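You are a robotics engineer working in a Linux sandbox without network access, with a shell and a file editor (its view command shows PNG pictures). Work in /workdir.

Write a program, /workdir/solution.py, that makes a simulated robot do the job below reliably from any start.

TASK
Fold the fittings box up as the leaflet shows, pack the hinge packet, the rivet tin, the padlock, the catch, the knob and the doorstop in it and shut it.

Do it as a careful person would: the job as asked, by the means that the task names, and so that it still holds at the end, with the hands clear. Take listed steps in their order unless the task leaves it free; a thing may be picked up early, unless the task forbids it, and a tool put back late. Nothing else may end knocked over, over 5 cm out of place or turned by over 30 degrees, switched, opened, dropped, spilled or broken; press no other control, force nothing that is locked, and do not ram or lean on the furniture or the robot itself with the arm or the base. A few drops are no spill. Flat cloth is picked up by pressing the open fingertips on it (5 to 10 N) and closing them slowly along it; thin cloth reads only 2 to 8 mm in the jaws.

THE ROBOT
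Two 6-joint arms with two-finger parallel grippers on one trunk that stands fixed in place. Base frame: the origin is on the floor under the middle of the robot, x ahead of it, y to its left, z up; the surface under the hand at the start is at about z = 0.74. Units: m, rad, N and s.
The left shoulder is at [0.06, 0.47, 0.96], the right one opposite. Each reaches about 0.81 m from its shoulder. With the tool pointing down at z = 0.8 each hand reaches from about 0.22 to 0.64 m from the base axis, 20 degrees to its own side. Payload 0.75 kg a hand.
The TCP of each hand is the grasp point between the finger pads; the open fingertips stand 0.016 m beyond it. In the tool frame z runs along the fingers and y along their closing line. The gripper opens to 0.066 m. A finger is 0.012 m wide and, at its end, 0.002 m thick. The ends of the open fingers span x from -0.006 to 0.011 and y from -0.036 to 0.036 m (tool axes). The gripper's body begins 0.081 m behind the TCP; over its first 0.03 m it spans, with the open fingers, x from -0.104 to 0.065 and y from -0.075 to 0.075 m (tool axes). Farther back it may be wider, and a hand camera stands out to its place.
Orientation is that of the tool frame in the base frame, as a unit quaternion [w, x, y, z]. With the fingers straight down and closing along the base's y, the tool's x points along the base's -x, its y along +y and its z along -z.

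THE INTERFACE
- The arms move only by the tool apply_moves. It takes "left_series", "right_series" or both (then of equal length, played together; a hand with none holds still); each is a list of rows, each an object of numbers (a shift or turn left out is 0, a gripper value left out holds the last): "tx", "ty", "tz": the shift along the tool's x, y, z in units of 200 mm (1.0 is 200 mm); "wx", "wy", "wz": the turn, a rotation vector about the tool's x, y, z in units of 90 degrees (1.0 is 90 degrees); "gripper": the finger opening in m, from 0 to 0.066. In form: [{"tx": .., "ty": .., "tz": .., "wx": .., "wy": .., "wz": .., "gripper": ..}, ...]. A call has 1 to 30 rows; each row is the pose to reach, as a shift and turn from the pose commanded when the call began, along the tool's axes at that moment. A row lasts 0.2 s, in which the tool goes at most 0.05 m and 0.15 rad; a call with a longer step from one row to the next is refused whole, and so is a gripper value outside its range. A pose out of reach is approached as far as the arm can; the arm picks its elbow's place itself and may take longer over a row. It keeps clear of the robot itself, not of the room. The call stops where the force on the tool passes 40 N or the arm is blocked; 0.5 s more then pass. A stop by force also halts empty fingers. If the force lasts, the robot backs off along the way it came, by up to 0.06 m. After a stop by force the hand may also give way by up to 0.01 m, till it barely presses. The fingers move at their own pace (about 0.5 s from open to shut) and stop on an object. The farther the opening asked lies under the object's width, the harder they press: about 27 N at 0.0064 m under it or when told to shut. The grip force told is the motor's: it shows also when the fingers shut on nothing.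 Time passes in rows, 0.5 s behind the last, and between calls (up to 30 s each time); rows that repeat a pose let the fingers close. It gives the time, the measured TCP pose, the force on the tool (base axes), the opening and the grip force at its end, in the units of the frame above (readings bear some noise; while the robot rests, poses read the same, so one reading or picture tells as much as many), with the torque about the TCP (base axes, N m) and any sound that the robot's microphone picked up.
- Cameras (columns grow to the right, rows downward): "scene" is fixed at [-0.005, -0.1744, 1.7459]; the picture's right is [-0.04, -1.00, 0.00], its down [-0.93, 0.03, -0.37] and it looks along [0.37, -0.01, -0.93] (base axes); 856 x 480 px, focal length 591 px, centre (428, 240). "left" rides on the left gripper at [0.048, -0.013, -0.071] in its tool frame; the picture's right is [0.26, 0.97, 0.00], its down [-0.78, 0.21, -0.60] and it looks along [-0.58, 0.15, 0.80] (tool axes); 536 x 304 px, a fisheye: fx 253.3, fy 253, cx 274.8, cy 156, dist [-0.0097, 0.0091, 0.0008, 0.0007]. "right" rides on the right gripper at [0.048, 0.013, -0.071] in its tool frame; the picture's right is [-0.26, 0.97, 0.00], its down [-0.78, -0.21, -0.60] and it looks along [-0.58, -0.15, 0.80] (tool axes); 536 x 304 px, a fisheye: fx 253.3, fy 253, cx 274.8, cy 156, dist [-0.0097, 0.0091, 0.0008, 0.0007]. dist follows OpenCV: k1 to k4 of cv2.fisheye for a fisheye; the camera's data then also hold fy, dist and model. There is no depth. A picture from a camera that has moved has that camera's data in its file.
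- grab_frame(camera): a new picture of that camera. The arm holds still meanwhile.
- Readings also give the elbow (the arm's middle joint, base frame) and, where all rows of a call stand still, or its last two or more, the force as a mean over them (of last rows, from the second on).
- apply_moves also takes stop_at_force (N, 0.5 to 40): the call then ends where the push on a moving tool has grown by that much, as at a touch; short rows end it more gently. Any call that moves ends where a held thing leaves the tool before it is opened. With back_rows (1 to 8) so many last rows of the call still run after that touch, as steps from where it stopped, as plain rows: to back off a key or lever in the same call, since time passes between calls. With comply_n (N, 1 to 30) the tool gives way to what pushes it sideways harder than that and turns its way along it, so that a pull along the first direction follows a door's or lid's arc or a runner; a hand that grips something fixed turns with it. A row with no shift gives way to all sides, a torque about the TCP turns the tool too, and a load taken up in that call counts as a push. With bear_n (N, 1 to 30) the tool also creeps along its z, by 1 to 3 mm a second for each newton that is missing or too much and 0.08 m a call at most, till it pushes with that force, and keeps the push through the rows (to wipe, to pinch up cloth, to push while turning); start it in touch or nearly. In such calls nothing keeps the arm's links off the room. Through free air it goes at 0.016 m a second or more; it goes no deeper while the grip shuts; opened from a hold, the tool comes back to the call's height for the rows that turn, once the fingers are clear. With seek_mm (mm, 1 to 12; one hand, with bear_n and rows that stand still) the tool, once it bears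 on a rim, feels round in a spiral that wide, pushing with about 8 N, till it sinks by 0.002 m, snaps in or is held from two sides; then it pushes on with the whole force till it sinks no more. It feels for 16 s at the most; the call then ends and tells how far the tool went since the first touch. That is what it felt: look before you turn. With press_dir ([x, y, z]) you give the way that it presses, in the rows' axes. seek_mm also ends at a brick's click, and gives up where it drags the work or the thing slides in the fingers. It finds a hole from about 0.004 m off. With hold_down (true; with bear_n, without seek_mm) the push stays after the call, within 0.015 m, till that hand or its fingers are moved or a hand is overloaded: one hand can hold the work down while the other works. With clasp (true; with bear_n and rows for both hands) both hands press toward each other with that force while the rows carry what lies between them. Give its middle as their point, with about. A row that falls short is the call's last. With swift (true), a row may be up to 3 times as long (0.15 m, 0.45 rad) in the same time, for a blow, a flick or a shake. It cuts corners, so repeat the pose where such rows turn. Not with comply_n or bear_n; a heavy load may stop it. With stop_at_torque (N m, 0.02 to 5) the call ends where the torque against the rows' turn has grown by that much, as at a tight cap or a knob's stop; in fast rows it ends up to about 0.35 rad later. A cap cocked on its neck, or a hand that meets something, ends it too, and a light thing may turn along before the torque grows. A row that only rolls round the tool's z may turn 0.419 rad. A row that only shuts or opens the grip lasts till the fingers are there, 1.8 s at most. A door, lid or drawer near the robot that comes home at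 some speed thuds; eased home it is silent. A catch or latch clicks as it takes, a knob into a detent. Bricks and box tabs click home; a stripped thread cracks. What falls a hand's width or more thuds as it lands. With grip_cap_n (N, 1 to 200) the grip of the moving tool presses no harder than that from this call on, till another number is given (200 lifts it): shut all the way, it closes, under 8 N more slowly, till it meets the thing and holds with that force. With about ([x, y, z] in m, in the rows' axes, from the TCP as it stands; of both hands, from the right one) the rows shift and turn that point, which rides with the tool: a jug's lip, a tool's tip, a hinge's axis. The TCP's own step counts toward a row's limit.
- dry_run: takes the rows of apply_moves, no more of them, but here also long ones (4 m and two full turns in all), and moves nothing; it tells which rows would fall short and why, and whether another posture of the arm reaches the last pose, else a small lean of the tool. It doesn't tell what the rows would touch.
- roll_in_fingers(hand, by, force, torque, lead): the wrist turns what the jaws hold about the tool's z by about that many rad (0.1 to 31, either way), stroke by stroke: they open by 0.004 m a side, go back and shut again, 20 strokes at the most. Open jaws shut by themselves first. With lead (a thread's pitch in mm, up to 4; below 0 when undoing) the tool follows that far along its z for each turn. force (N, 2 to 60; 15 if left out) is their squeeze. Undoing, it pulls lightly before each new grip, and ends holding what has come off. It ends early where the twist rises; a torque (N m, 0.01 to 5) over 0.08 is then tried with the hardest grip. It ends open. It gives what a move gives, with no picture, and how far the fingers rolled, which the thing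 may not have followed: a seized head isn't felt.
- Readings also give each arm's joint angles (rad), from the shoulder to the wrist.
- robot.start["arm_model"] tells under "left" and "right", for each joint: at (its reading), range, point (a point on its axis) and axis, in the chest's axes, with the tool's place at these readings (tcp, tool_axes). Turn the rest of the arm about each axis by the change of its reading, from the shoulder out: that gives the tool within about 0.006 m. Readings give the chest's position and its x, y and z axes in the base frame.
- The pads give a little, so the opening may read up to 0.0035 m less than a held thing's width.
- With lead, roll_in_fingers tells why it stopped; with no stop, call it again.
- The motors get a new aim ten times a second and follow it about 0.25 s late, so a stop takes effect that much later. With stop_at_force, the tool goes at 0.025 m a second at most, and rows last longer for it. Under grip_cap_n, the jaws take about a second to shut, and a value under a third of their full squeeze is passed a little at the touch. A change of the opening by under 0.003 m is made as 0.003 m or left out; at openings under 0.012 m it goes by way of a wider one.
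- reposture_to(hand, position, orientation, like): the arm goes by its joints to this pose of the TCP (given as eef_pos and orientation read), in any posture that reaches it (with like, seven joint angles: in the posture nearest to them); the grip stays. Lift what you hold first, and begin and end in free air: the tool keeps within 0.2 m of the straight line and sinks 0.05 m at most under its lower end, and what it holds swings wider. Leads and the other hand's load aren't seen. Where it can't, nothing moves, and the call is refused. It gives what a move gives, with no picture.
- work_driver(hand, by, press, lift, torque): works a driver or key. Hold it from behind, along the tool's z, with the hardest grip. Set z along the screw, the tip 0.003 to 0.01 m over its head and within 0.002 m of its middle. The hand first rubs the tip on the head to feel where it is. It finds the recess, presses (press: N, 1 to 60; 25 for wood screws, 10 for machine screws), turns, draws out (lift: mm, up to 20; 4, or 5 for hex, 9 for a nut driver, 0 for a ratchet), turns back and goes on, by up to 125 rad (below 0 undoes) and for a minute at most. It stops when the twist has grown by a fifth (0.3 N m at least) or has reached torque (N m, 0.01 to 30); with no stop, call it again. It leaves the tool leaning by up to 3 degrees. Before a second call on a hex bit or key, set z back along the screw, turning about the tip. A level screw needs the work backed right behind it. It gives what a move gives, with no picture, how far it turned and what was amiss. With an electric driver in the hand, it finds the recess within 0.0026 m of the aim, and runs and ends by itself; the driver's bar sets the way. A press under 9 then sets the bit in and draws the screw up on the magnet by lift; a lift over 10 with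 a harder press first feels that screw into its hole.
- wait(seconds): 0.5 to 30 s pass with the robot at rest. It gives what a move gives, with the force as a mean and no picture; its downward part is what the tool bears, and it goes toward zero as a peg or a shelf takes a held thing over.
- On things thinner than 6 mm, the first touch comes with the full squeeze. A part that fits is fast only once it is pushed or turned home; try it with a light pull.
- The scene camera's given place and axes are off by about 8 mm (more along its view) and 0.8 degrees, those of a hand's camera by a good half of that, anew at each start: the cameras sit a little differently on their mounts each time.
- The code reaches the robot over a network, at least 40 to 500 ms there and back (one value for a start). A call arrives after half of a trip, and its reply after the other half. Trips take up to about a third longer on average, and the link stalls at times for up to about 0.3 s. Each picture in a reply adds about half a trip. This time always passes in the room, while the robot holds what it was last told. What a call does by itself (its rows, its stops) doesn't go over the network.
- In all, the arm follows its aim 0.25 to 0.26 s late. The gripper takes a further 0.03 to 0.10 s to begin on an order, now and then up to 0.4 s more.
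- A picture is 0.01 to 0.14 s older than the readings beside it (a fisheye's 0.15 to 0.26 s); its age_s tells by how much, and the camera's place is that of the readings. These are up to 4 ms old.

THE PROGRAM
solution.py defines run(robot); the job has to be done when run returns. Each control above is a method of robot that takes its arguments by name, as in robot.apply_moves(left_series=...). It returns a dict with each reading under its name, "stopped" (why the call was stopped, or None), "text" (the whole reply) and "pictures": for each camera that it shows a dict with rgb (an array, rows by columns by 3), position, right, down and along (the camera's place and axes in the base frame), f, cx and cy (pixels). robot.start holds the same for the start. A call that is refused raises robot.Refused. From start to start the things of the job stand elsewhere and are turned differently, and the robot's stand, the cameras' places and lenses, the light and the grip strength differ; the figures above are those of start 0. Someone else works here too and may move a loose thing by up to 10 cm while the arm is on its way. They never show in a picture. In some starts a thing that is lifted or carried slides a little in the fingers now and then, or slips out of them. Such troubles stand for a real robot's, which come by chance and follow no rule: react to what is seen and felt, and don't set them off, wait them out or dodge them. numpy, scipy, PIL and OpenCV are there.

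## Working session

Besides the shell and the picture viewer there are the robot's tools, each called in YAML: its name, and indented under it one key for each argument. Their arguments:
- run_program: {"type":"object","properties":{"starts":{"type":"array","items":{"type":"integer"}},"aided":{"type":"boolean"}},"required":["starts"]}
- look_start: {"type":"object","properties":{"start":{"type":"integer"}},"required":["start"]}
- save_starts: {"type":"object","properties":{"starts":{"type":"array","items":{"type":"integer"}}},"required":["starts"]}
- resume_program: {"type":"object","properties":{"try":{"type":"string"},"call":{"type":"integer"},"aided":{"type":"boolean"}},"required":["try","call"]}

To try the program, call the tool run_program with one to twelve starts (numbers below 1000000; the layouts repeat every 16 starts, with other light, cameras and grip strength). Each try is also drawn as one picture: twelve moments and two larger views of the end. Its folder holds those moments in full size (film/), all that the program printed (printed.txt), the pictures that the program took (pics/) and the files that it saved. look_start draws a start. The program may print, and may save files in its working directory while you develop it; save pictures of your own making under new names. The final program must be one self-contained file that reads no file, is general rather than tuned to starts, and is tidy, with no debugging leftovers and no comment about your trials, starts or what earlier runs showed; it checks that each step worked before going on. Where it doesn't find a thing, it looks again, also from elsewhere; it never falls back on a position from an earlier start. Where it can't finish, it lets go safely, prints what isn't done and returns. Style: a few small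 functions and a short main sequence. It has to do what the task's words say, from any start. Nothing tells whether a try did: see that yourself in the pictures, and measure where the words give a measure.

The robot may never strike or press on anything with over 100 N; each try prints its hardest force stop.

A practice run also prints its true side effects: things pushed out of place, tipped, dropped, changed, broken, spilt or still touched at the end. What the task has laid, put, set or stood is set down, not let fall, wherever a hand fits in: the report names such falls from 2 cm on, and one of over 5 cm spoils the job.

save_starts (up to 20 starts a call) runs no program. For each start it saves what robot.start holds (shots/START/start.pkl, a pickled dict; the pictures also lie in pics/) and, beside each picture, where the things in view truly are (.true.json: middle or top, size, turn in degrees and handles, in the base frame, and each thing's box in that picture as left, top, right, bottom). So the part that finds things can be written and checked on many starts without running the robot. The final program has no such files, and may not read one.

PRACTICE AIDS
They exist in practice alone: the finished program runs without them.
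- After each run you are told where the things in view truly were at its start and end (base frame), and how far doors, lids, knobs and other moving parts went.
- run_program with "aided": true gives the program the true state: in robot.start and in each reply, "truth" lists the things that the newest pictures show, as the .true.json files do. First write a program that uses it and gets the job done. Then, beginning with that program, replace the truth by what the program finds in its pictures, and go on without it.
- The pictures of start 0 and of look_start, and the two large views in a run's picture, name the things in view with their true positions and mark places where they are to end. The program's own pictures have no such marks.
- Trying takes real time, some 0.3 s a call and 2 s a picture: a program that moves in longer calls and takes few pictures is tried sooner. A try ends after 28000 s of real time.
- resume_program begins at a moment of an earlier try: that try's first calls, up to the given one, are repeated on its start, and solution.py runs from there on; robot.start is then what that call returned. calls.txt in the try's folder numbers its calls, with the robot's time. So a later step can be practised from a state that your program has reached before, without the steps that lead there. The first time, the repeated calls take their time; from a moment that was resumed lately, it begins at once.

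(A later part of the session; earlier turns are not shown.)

```bash
cd /workdir && cat src/c_view.py src/d_arm.py
```

```text
# ---------------------------------------------------------------- pictures

FINGER = vec((7, -0.5, 18), (7, 4, 18), (12, -0.5, -60), (13, 27, -30), (16, 44, -45), (16, 46, -75))


class View:
    """A picture, the camera that took it, and which of its pixels the robot doesn't hide."""

    def __init__(self, picture, position=None, axes=None):
        u, _, v = np.linalg.svd(vec(picture['right'], picture['down'], picture['along']).T)
        self.axes = u @ v if axes is None else axes
        self.position = 1000 * vec(*picture['position']) if position is None else position
        self.focal = vec(picture['f'], picture.get('fy', picture['f']))
        self.centre = vec(picture['cx'], picture['cy']) - 0.5
        self.fisheye = picture.get('dist')
        self.rgb = np.asarray(picture['rgb'], np.float32)
        red, green, blue = cv2.split(cv2.GaussianBlur(self.rgb, (0, 0), 0.7))
        self.bright = np.log(0.55 * red + 0.45 * green + 12)
        self.tan = np.log((red + green + 16) / (2 * blue + 16))
        self.colour = cv2.merge([self.bright, self.tan, np.log((red + 8) / (green + 8))])
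        self.free = np.ones(red.shape, np.uint8)
        if self.fisheye is not None:
            rows, columns = np.indices(red.shape)
            self.free[np.hypot(columns - self.centre[0], rows - self.centre[1]) > 1.04 * self.focal[0]] = 0

    def stretch(self, angle):
        return 1 + sum(k * angle ** (2 * i + 2) for i, k in enumerate(self.fisheye))

    def pixels(self, points, error=np.zeros(6)):
        p = (points - self.position - error[:3]) @ self.axes @ rotation(error[3:])
        if self.fisheye is None:
            return p[..., :2] / np.maximum(p[..., 2:], 1) * self.focal + self.centre
        angle = np.arctan2(norm(p[..., :2], axis=-1, keepdims=True), p[..., 2:])
        return unit(p[..., :2]) * angle * self.stretch(angle) * self.focal + self.centre

    def rays(self, pixels):
        m = (np.asarray(pixels, float) - self.centre) / self.focal
        radius = norm(m, axis=-1, keepdims=True)
        angle = np.arctan(radius) if self.fisheye is None else radius / self.stretch(radius / self.stretch(radius))
        return np.concatenate([unit(m) * np.sin(angle), np.cos(angle)], -1) @ self.axes.T

    def on_level(self, pixels, z):
        rays = self.rays(pixels)
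        return self.position + rays * (z - self.position[2]) / np.minimum(rays[..., 2:], -1e-3)

    @staticmethod
    def sample(image, pixels, mode=cv2.INTER_LINEAR):
        grid = pixels.astype(np.float32).reshape(len(pixels), -1, 2)
        return cv2.remap(image, grid, None, mode).reshape(pixels.shape[:-1] + image.shape[2:])

    def shows(self, pixels):
        return self.sample(self.free, pixels, cv2.INTER_NEAREST) > 0

    def hull(self, points):
        return cv2.convexHull(np.clip(self.pixels(points), -3000, 3000).round().astype(np.int32))

    def hide(self, points):
        cv2.fillConvexPoly(self.free, self.hull(points), 0)

    def hide_fingers(self, position, axes, width):
        for side in (1, -1):
            corners = (np.vstack([FINGER, FINGER * (-1, 1, 1)]) + (0, width / 2, 0)) * (1, side, 1)
            self.hide(position + np.vstack([corners, *((corners + c) / 2 for c in corners)]) @ axes.T)

    def hide_balls(self, balls):
        ring = vec(*((np.cos(a), np.sin(a)) for a in np.arange(0, 6.2, 0.5)))
        for *centre, radius in balls:
            sight = unit(centre - self.position)
            if sight @ self.axes[:, 2] > 0.3:
                across = unit(np.cross(sight, self.axes[:, 0]))
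                self.hide(centre + 1.15 * radius * ring @ vec(across, np.cross(sight, across)))

    def steps(self, pixels, normals, reach, outline, level):
        """Offsets and strengths of the edges across each point: the card's tan ends, or the brightness changes."""
        offsets = np.arange(-reach - 2, reach + 2.01, 0.5)
        grid = pixels[:, None] + normals[:, None] * offsets[:, None]
        along, seen = normals[:, None, ::-1] * (-1.2, 1.2), self.shows(grid)

        def fall(image):
            v = sum(self.sample(image, grid + along * d) for d in (-1, 0, 1)) / 3
            return (v[:, 2:-6] + v[:, 3:-5] - v[:, 5:-3] - v[:, 6:-2]) / 2
        light = fall(self.bright)
        s = np.where(outline[:, None], 2 * fall(self.tan), np.where(level[:, None], light, 0.7 * np.abs(light)))
        seen = seen[:, :-8] & seen[:, 8:]
        a, b, c = s[:, :-2], s[:, 1:-1], s[:, 2:]
        peak = (b >= a) & (b > c) & (b > 0.035) & seen[:, :-2] & seen[:, 2:]
        where = offsets[5:-5] + 0.25 * (a - c) / np.minimum(a - 2 * b + c, -1e-6)
        return np.where(peak, where, 0), np.where(peak, np.minimum(b / 0.2, 1), 0)


Fit = namedtuple('Fit', 'box cameras spread score share')


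def fit_box(box, views, shift=4, hinges=None, camera=(0.7, 0.004), scales=(6, 4, 2.5, 1.5, 1)):
    """Fits the box's place, some of its hinges and the cameras' errors to the edges in the pictures.

    shift, hinges and camera tell how unsure each is; scales are the pixel distances over which edges attract.
    """
    hinges = hinges or {}
    own = 3 + len(hinges)
    sigma = np.r_[shift, shift, shift / 3, list(hinges.values()), np.tile(np.repeat(camera, 3), len(views))]

    def state(x):
        x = x * sigma
        bent = {name: box.angle(name) + change for name, change in zip(hinges, x[3:])}
        return Box(*box.place + x[:3], {**box.angles, **bent}), x[own:].reshape(-1, 6)

    def measure(k, view, x, scale):
        now, errors = state(x)
        ids, places, outline = now.edges(view.position + errors[k, :3])
        keep = view.shows(view.pixels(now.carry(BORDER_PANEL[ids], places), errors[k]))
        ids, places, outline = ids[keep], places[keep], outline[keep]
        if not len(ids):
            return np.zeros((0, len(x))), *np.zeros((2, 0, 4 * int(2 * scale + 2) - 1)), np.zeros(0)

        def project(x, nudge=0):
            moved, errors = state(x)
            return view.pixels(moved.carry(BORDER_PANEL[ids], places + nudge), errors[k])
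        pixels = project(x)
        along = project(x, 0.1 * BORDER_DIR[ids]) - pixels
        normals = unit(along[:, ::-1] * (1, -1))
        normals *= np.sign(((project(x, 0.1 * np.cross(BORDER_DIR[ids], UP)) - pixels) * normals).sum(1))[:, None]
        slopes = np.zeros((len(ids), len(x)))
        for j in [*range(own), *range(own + 6 * k, own + 6 * k + 6)]:
            slopes[:, j] = ((project(x + 1e-3 * np.eye(len(x))[j]) - pixels) * normals).sum(1) * 1e3
        level = (now.frames()[0][BORDER_PANEL[ids], 2, 2] > 0.97) & (BORDER_HINGE[ids] == 0)
        weights = np.minimum(norm(along, axis=1) * 13, 1) * np.where(outline, 0.5, 1)
        return slopes, *view.steps(pixels, normals, int(2 * scale + 2), outline, level), weights

    x = np.zeros(len(sigma))
    for scale in scales:
        slopes, offsets, strengths, weights = map(np.concatenate, zip(*(
            measure(k, view, x, scale) for k, view in enumerate(views))))
        change = np.zeros(len(x))
        for _ in range(5):
            pull = strengths ** 2 * np.exp(-0.5 * ((offsets - (slopes @ change)[:, None]) / scale) ** 2)
            total = pull.sum(1)
            match = total / (total + 0.25)
            trust = match * weights / (2 * scale ** 2)
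            information = slopes.T @ (slopes * trust[:, None]) + np.eye(len(x))
            change = np.linalg.solve(information, slopes.T @ (trust * (pull * offsets).sum(1) / (total + 1e-9)) - x)
        x = x + change
    spread = np.linalg.inv(information) * np.outer(sigma, sigma)
    return Fit(*state(x), spread, (match - 0.15) @ weights - x @ x / 2, match @ weights / (weights.sum() + 5))


# ---------------------------------------------------------------- the arms

OPEN = 66.0
TIP = vec(3.5, 0, 17.5)  # the middle of the fingertips in the tool's frame
UPPER_ARM, FOREARM, HAND, KINK = 305.94, 300.0, 199.7, 0.1974
FLANGE = vec((0, 0, 1), (0, 1, 0), (-1, 0, 0))
LIMITS = vec((-3.054, 3.054), (-1.815, 1.221), (0.035, 3.106), (-3.054, 3.054), (-1.832, 2.199), (-3.054, 3.054))
FRICTION = vec(3, 14, 8, 4, 4, 4) / 1000  # rad by which each joint lags behind its command
STIFFNESS = vec(73, 230, 250, 15, 37, 12) * 1000  # N mm per rad
SAG = vec(0, 34, 21, 0, 0, 0) / 1e6  # rad per mm of lever
FINGER_BALLS = vec((0, 1, 12, 7), (0, 4, 0, 9), (0, 8, -17, 14), (0, 12, -50, 26))
HAND_BALLS = vec((0, -55, -95, 26), (0, -20, -95, 28), (0, 20, -95, 28), (0, 55, -95, 26), (-78, 0, -100, 34),
                 (-45, 0, -105, 28), (50, 0, -80, 24), (0, 0, -135, 38), (0, 0, -170, 35))


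class Goal(namedtuple('Goal', 'tip axes width push', defaults=(OPEN, np.zeros(3)))):
    """Where the fingertips are to be, how wide, and with what force they are to push there."""

    def shifted(self, by):
        return Goal(self.tip + by, self.axes, self.width)

    def raised(self, by):
        return self.shifted(UP * by)

    def eased(self):
        return self.raised(0)

    def opened(self, width):
        return self._replace(width=width)

    def pushing(self, force):
        return self._replace(push=self.push + force)


class Arm:
    """One arm: its kinematics, its calibration, and the commands that make up for its soft joints."""

    def __init__(self, name, start):
        self.name, self.side = name, 1 if name == 'left' else -1
        self.mirror, self.shoulder = np.diag([1., -self.side, 1]), vec(60, 470 * self.side, 960)
        self.offsets, self.bias, self.sense = np.zeros((3, 6))
        self.cargo = np.zeros((0, 4))
        self.read(start)
        self.rest()
        view = View(start['pictures'][name])
        self.mount = self.axes.T @ (view.position - self.position), self.axes.T @ view.axes

    def read(self, reply):
        self.reading = vec(*reply[self.name + '_joint angles'])[[0, 1, 3, 4, 5, 6]]
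        w, x, y, z = reply[self.name + '_orientation']
        self.told = 1000 * vec(*reply[self.name + '_eef_pos']), Rotation.from_quat([x, y, z, w]).as_matrix()
        self.rounding = self.told[0] - self.forward(self.reading)[0]
        self.width = 1000 * reply[self.name + '_grip_width']
        self.joints = self.reading + self.offsets
        position, self.axes = self.forward(self.joints)[:2]
        self.position = position + self.rounding
        self.tip = self.position + self.axes @ TIP

    def rest(self):
        """Takes the measured pose as the commanded one, as the robot does after a stop."""
        self.command, self.target, self.load = self.told, self.joints, np.zeros(6)
        self.goal = Goal(self.tip, self.axes, float(np.clip(self.width, 0, OPEN)))

    def forward(self, q):
        """The tool's position and axes, and a point on each joint's axis and that axis."""
        turned = about(2, q[0])
        elbow = turned @ about(1, q[1] + KINK)[:, 2] * UPPER_ARM
        forearm = turned @ about(1, q[1] + q[2] - np.pi / 2)
        wrist, rolled = elbow + forearm[:, 0] * FOREARM, forearm @ about(0, q[3])
        axes = rolled @ about(1, q[4]) @ about(0, q[5]) @ FLANGE
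        points = self.shoulder + vec(0 * elbow, 0 * elbow, elbow, wrist, wrist, wrist) @ self.mirror
        turns = vec(UP, turned[:, 1], turned[:, 1], forearm[:, 0], rolled[:, 1], axes[:, 2]) @ self.mirror * -self.side
        axes = self.mirror @ axes @ self.mirror
        return points[3] + axes[:, 2] * HAND, axes, points, turns

    def solve(self, goal):
        """The joint angles for a goal, and by how many mm it could be missed and still be reached with ease."""
        wrist = self.mirror @ (goal.tip - goal.axes @ (TIP + UP * HAND) - self.shoulder)
        spare = UPPER_ARM + FOREARM - 2 - norm(wrist)
        span = norm(wrist) + min(spare, 0)
        heading = np.arctan2(wrist[1], wrist[0])
        pitch = np.arctan2(norm(wrist[:2]), wrist[2]) - KINK
        pitch -= np.arccos((UPPER_ARM ** 2 + span ** 2 - FOREARM ** 2) / (2 * UPPER_ARM * span))
        bend = np.pi + KINK - np.arccos((UPPER_ARM ** 2 + FOREARM ** 2 - span ** 2) / (2 * UPPER_ARM * FOREARM))
        L = (about(2, heading) @ about(1, pitch + bend - np.pi / 2)).T @ self.mirror @ goal.axes @ self.mirror @ FLANGE.T
        q = vec(heading, pitch, bend, np.arctan2(L[1, 0], -L[2, 0]), np.arccos(np.clip(L[0, 0], -1, 1)),
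                np.arctan2(L[0, 1], L[0, 2]))
        read = q - self.offsets
        return q, min(spare, 300 * min((read - LIMITS[:, 0]).min() - 0.03, (LIMITS[:, 1] - read).min() - 0.03,
                                       read[4] - 0.15, 2.4 - abs(read[3])))

    def ease(self, *goals):
        return min(self.solve(goal)[1] for goal in goals)

    def row(self, q, width, push=np.zeros(3)):
        """The pose to command so that the joints come to q, and push, against their sag and friction."""
        position, axes, points, turns = self.forward(q)
        lever = np.cross(turns, position + axes @ TIP - points)
        load = lever @ push / STIFFNESS
        self.sense = np.clip(self.sense + (q - self.target + load - self.load) / 0.003, -1, 1)
        self.target, self.load = q, load
        sag = -np.cross(turns, position - points)[:, 2] * SAG
        return *self.forward(q - self.offsets - sag + FRICTION * self.sense + self.bias + load)[:2], width

    def balls(self, q=None, width=None, whole=False):
        """Balls (x, y, z, radius) that fill the hand, what it holds and the forearm, or the whole arm."""
        position, axes, points, _ = self.forward(self.joints if q is None else q)
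        finger = FINGER_BALLS + (0, (self.width if width is None else width) / 2, 0, 0)
        hand = np.vstack([finger, finger * (1, -1, 1, 1), HAND_BALLS, self.cargo])
        hand[:, :3] = position + hand[:, :3] @ axes.T
        links = [(*points[3] + (points[2] - points[3]) * t, 40) for t in (0, 0.2, 0.4, 0.6)]
        if whole:
            links += [(*points[2] + (end - points[2]) * t, 62) for end in points[[0, 3]] for t in (0, 0.2, 0.4)]
            links += [(*points[0] + (points[2] - points[0]) * t, 75) for t in (0, 0.2, 0.4)]
        return np.vstack([hand, links])


def gap(balls, others):
    return (norm(balls[:, None, :3] - others[:, :3], axis=2) - balls[:, None, 3] - others[:, 3]).min()
```

```bash
cd /workdir && cat src/e_find.py; cat dev/lib.py dev/ev2.py dev/shots.py
```

```text
# ---------------------------------------------------------------- finding things

CELL = 2.5
MAP = np.stack(np.meshgrid(np.arange(130, 800, CELL), np.arange(-720, 720, CELL), BENCH, indexing='ij'), -1)[:, :, 0]
Fitting = namedtuple('Fitting', 'shape width grip turns spot')


def block(length, width, low, high):
    return vec(*product((-length / 2, length / 2), (-width / 2, width / 2), (low, high)))


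def disc(diameter, *heights):
    return vec(*((diameter / 2 * np.cos(a), diameter / 2 * np.sin(a), z) for a in np.arange(16) * np.pi / 8
                 for z in heights))


# Each fitting's corners, its width and what the jaws read across it, the turn after which it looks the same again
# (0 if round), and its spot in the box.
FITTINGS = {
    'hinge packet': Fitting(block(79, 25, 0, 20), 25, 24, 180, (-52, -20)),
    'rivet tin': Fitting(disc(39, 0, 20), 39, 38, 0, (52, -33)),
    'padlock': Fitting(block(30, 34, 0, 16), 34, 33, 360, (-2, -25)),
    'catch': Fitting(np.vstack([block(46, 28, 0, 3), block(46, 18, 3, 16)]), 28, 18, 180, (52, 22)),
    'knob': Fitting(np.vstack([disc(20, 0), disc(30, 15, 21), disc(22, 24)]), 30, 26, 0, (-52, 41)),
    'doorstop': Fitting(np.vstack([disc(34, 0), disc(29, 22)]), 34, 29, 0, (-2, 37))}
SHACKLE = block(24, 24, 5, 11) + (27, 0, 0)


def placed(shape, place):
    """A shape's points when it stands at (x, y, z, yaw)."""
    return shape @ yawed(place[3]).T + place[:3]


def grown(mask, by):
    return cv2.distanceTransform(np.uint8(~mask), cv2.DIST_L2, 5) * CELL <= by


def cells(points):
    """The map's cells that points lie over."""
    mask, (i, j) = np.zeros(MAP.shape[:2], bool), np.round((points[:, :2] - MAP[0, 0, :2]) / CELL).astype(int).T
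    keep = (i >= 0) & (i < mask.shape[0]) & (j >= 0) & (j < mask.shape[1])
    mask[i[keep], j[keep]] = True
    return mask


def covered(view, points):
    """The map's cells that a surface, given by its points, hides in a view."""
    return ~grown(~grown(cells(view.on_level(view.pixels(points), BENCH)), 9), 9)


def search_box(view, box, yaws):
    """Finds the box anywhere on the bench, by its card being brighter and more tan than what surrounds it."""
    pixels = view.pixels(MAP)
    card, seen = view.sample(view.bright + 3 * np.minimum(view.tan, 0.7), pixels), view.shows(pixels)
    card = np.where(seen, np.clip(card - np.median(card[seen]), -0.5, 0.9), 0.2).astype(np.float32)
    guesses = []
    for yaw in yaws:
        trial = Box(450, 0, yaw, box.angles)
        shape = covered(view, trial.surface())
        rim = grown(shape, 25) & ~shape
        left, top, width, height = cv2.boundingRect(np.uint8(rim))
        pattern = np.float32(shape / shape.sum() - rim / rim.sum())[top:top + height, left:left + width]
        match = cv2.matchTemplate(cv2.copyMakeBorder(card, 40, 40, 40, 40, cv2.BORDER_CONSTANT), pattern, cv2.TM_CCORR)
        _, score, _, (column, row) = cv2.minMaxLoc(match)
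        trial.place[:2] += (vec(row - top, column - left) - 40) * CELL
        guesses.append((score, trial))
    guesses = [guess for _, guess in sorted(guesses, key=lambda g: -g[0])[:6]]
    return max((fit_box(guess, [view], 12, scales=(8, 5, 3, 1.5, 1)) for guess in guesses), key=lambda fit: fit.score)


def tints(colour):
    """How much each pixel looks like each fitting, from its colour against the bench's."""
    light, yellow, red = np.moveaxis(colour + np.float32((0, 0.22, 0.13)), -1, 0)
    grey = ramp(np.hypot(yellow, 1.5 * red), 0.23, 0.11)
    glare = ramp(light, 0.35, 0.5) * ramp(yellow, 0.15, 0.25) * ramp(red, 0.05, -0.02)
    return {'hinge packet': ramp(yellow, -0.08, -0.2),
            'rivet tin': ramp(red, -0.03, -0.11) * ramp(abs(yellow - 0.07), 0.22, 0.14),
            'padlock': np.maximum(ramp(yellow, 0.55, 0.8) * ramp(red, 0.55, 0.4), glare),
            'catch': grey * ramp(light, 0.2, 0.4),
            'knob': ramp(red, 0.5, 0.75),
            'doorstop': grey * ramp(light, -0.1, -0.25),
            'steel': grey,
            'wood': ramp(np.hypot(yellow - 0.25, 2 * (red - 0.13)), 0.2, 0.12)}


def locate(view, name, place):
    """Fits a fitting's shape to a picture near a place. Gives the place and how well it fits, up to 1."""
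    fitting = FITTINGS[name]
    around = view.pixels(placed(np.vstack([disc(size, 0) for size in (60, 80, 100, 120)]), place))
    if view.shows(around).sum() < 10:
        return place, 0
    colours = view.sample(view.colour, around)[view.shows(around)]
    woody = colours[:, 2] >= np.percentile(colours[:, 2], 30)
    left, top, width, height = cv2.boundingRect(np.int32(np.clip(around, 0, vec(*view.free.shape[::-1]) - 1)))
    window = np.s_[top:top + height, left:left + width]
    tint, seen = tints(view.colour[window] - np.median(colours[woody], 0)), view.free[window] > 0
    own = np.maximum(tint[name], tint['catch'] * 0.8) if name in ('hinge packet', 'rivet tin') else tint[name]

    def area(shape, place):
        return cv2.fillConvexPoly(np.zeros(seen.shape, np.uint8), view.hull(placed(shape, place)) - (left, top), 1) > 0

    def overlap(place):
        total = (own - 0.45)[area(fitting.shape, place) & seen].sum()
        return total + (tint['steel'][area(SHACKLE, place) & seen].sum() if name == 'padlock' else 0)

    for step in (8, 8, 4, 4, 2, 2, 1, 1, 0.5):
        place = max((place + vec(x, y, 0, 0) * step for x, y in product((0, -1, 1), repeat=2)), key=overlap)
        turns = range(0, fitting.turns, 15) if step > 2 else vec(0, -2, 2) * step
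        if fitting.turns:
            place = max((place + vec(0, 0, 0, turn) for turn in turns), key=overlap)
    whole = area(fitting.shape, place)
    body, rim = whole & seen, area(fitting.shape + 9 * unit(fitting.shape * (1, 1, 0)), place) & ~whole & seen
    if body.sum() < 0.5 * cv2.contourArea(view.hull(placed(fitting.shape, place))) or not rim.any():
        return place, 0
    return place, min(own[body].mean(), 2.5 * tint[name][body].mean()) - 1.5 * max(own[rim].mean() - 0.1, 0)


class Room:
    """The bench as the scene camera shows it: where it is bare, the leaflets' boards and other things on it."""

    def __init__(self, view, box):
        pixels, blank = view.pixels(MAP), covered(view, box.surface())
        colour, seen = view.sample(view.colour, pixels), view.shows(pixels)
        self.wood = np.median(colour[grown(blank, 45) & ~grown(blank, 12) & seen], 0)
        smooth = cv2.GaussianBlur(colour, (0, 0), 1.2) - self.wood
        even = np.hypot(*np.gradient(smooth[..., 0])) < 0.045
        self.bare = seen & even & (np.hypot(smooth[..., 1], 2 * smooth[..., 2]) < 0.13) & ~grown(blank, 6)
        self.bare = grown(~grown(~self.bare, 12), 12)
        white = seen & (smooth[..., 0] > 0.1) & (np.hypot(smooth[..., 1] + 0.2, 2 * smooth[..., 2] + 0.24) < 0.12)
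        self.boards = np.vstack([np.zeros((0, 3)), *self.find_boards(white)])
        bench = cv2.convexHull(np.argwhere(self.bare)[:, ::-1])
        bench = ~grown(cv2.fillConvexPoly(np.zeros(seen.shape, np.uint8), bench, 1) == 0, 15)
        explained = self.bare | grown(blank | ~seen | covered(view, self.boards), 15)
        self.clutter = grown(~grown(~bench | explained, 4), 4)

    @staticmethod
    def find_boards(white):
        """Points on each leaflet's board and stand. A board leans back by 30 degrees from its lower edge."""
        outlines = cv2.findContours(np.uint8(~grown(~grown(white, 3), 7)), cv2.RETR_EXTERNAL, cv2.CHAIN_APPROX_NONE)[0]
        for outline in outlines:
            if cv2.contourArea(outline) * CELL ** 2 < 10000:
                continue
            corners = MAP[tuple(cv2.approxPolyDP(cv2.convexHull(outline), 3, True)[:, 0, ::-1].T)]
            edges = [(a, b) for a, b in zip(corners, np.roll(corners, -1, 0)) if abs(unit(b - a)[1]) > 0.9]
            a, b = min(edges, key=lambda edge: (edge[0] + edge[1])[0] - norm(edge[1] - edge[0]) / 2, default=corners[:2])
            along = unit(b - a)
            back = np.cross(along, UP) * np.sign(along[1])
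            foot = np.linspace(a - 4 * along, b + 4 * along, int(norm(b - a) / 8) + 2)
            yield from (foot + back * d + UP * 1.73 * d for d in range(0, 155, 4))
            yield from (foot[[0, -1]] + back * d + UP * z for d in range(0, 200, 8) for z in range(0, int(1.7 * d), 8))

    def find(self, view, name):
        """Searches the whole bench for a fitting. Gives its place and how well it fits."""
        pixels = view.pixels(MAP + UP * 15)
        colour, seen = view.sample(view.colour, pixels) - self.wood, view.shows(pixels)
        colour[..., 0] -= cv2.medianBlur(np.uint8(np.clip(colour[..., 0] * 80 + 128, 0, 255)), 41) / 80 - 1.6
        tint = tints(colour)
        own, wood = tint[name] * seen, np.maximum(tint['wood'], 0.7 * ~seen).astype(np.float32)
        lonely = cv2.GaussianBlur(own, (0, 0), 4) * cv2.blur(wood, (35, 35)) * ~grown(covered(view, self.boards), 5)
        found = [(None, 0)]
        for _ in range(4):
            peak = MAP[np.unravel_index(lonely.argmax(), lonely.shape)]
            if lonely.max() > 0.1:
                found.append(locate(view, name, vec(*peak, 0)))
            lonely[grown(cells(peak[None]), 35)] = 0
        dbg(found=found[1:])
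        return max(found, key=lambda f: f[1])


import glob,json,pickle,sys,time
def dbg(*a,**k): LAST.update(k)
LAST={}
exec(''.join(open(f).read() for f in sorted(glob.glob('/workdir/src/[a-z]_*.py'))))
np.set_printoptions(suppress=True,linewidth=200,precision=2)
TRUE={'front':'front wall','top':'wall top','inner':'inner wall','back':'back wall','lid':'lid','flap':'lid flap','far side':'left side','near side':'right side','far front ear':'left front ear','near front ear':'right front ear','far back ear':'left back ear','near back ear':'right back ear','far wing':'left lid wing','near wing':'right lid wing'}
def loadpic(f):
    d=json.load(open(f[:-3]+'json')); d['rgb']=cv2.imread(f)[...,::-1].copy(); return d
def overlay(view,box,err=np.zeros(6),k=1,mask=True):
    im=np.clip(255*(view.rgb[...,::-1]/255)**0.8,0,255).astype(np.uint8)
    if mask: im[view.free==0,0]=140
    im=cv2.resize(im,None,fx=k,fy=k,interpolation=cv2.INTER_CUBIC)
    if box is not None:
        ids,pl,out=box.edges(view.position+err[:3]); px=view.pixels(box.carry(BORDER_PANEL[ids],pl),err)
        for p,o in zip(px,out):
            if abs(p).max()<2000: cv2.circle(im,tuple(((p+0.5)*k-0.5).round().astype(int).tolist()),1 if k>1 else 0,(0,0,255) if o else (0,255,0),-1)
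    return cv2.rotate(im,cv2.ROTATE_180) if view.fisheye is not None else im
def sheet(T,cols,f='/workdir/tmp/a.png'):
    h=max(t.shape[0] for t in T); w=max(t.shape[1] for t in T); T=[cv2.copyMakeBorder(t,0,h-t.shape[0],0,w-t.shape[1],0) for t in T]
    while len(T)%cols: T.append(T[0]*0)
    cv2.imwrite(f,np.vstack([np.hstack(T[i:i+cols]) for i in range(0,len(T),cols)]))
def label(im,s): cv2.putText(im,s,(5,16),0,0.5,(0,255,255),1); return im
from shots import *
def show(v,room,b,found={}):
    im=np.clip(v.sample(v.rgb,v.pixels(MAP)),0,255)[...,::-1].astype(np.uint8).copy(); im[room.bare,1]+=35; im[room.clutter,2]=255; im[cells(room.boards[room.boards[:,2]<745])]=(255,0,255)
    for k,p in found.items():
        for q in placed(FITTINGS[k].shape,p): cv2.circle(im,tuple(((q[:2]-MAP[0,0,:2])/CELL)[::-1].round().astype(int).tolist()),0,(0,255,255))
    return im[::-1,::-1].copy()
def check(n,v,tr,b):
    t=time.time(); f=search_box(v,Box(0,0),range(-180,180,4)); t1=time.time(); room=Room(v,f.box); o=f"{n} box {f.box.place-b.place} {f.share:.2f} {t1-t:.1f}s"; found={}
    for k in FITTINGS:
        p,s=room.find(v,k); c=np.array(tr[k]['centre'])*1000; yaw=tr[k]['yaw']
        if k=='padlock': c=c-12*yawed(yaw)[:,0]
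        vis=v.shows(v.pixels(c+disc(30,0))).mean(); m=FITTINGS[k].turns
        wrong=max([0]+[s for p,s in LAST['found'] if norm(p[:2]-c[:2])>25]); right=[(p,s) for p,s in LAST['found'] if norm(p[:2]-c[:2])<=25]
        o+=f"\n    {k[:5]} vis{vis:.1f} wrong {wrong:.2f} " +' '.join(f"| {s:.2f} {(p[:2]-c[:2]).round(1)} {((p[3]-yaw+m/2)%m-m/2) if m else 0:.0f}" for p,s in right[:1]) if vis>0.5 or wrong>0.3 else ''
        if s>0.5: found[k]=p
    print(o,f'{time.time()-t1:.1f}s'); return label(show(v,room,b,found),str(n))
if __name__=='__main__':
    sheet([check(n,*scene(n)[:3]) for n in range(16)],3)
from lib import *
ITEMS6=('hinge packet','rivet tin','padlock','catch','knob','doorstop')
def truth(f):
    tr=json.load(open(f[:-3]+'true.json')); tr=tr if isinstance(tr,list) else tr['things']; return {t['name']:t for t in tr}
def scene(n):
    f=f'/workdir/shots/{n}/pics/000_scene.png'; v=View(loadpic(f)); tr=truth(f); b=tr['fittings box']; b=Box(b['centre'][0]*1000,b['centre'][1]*1000,b['yaw']%360-180)
    st=pickle.load(open(f'/workdir/shots/{n}/start.pkl','rb'))
    for h in('left','right'): v.hide_balls(Arm(h,st).balls(whole=True)+(0,0,0,8))
    fit=fit_box(b,[v],shift=0.01,camera=(8,0.014),scales=(10,6,4,2.5,1.5,1)); e=fit.cameras[0]; v.position=v.position+e[:3]; v.axes=v.axes@rotation(e[3:])
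    return v,tr,b,fit
```

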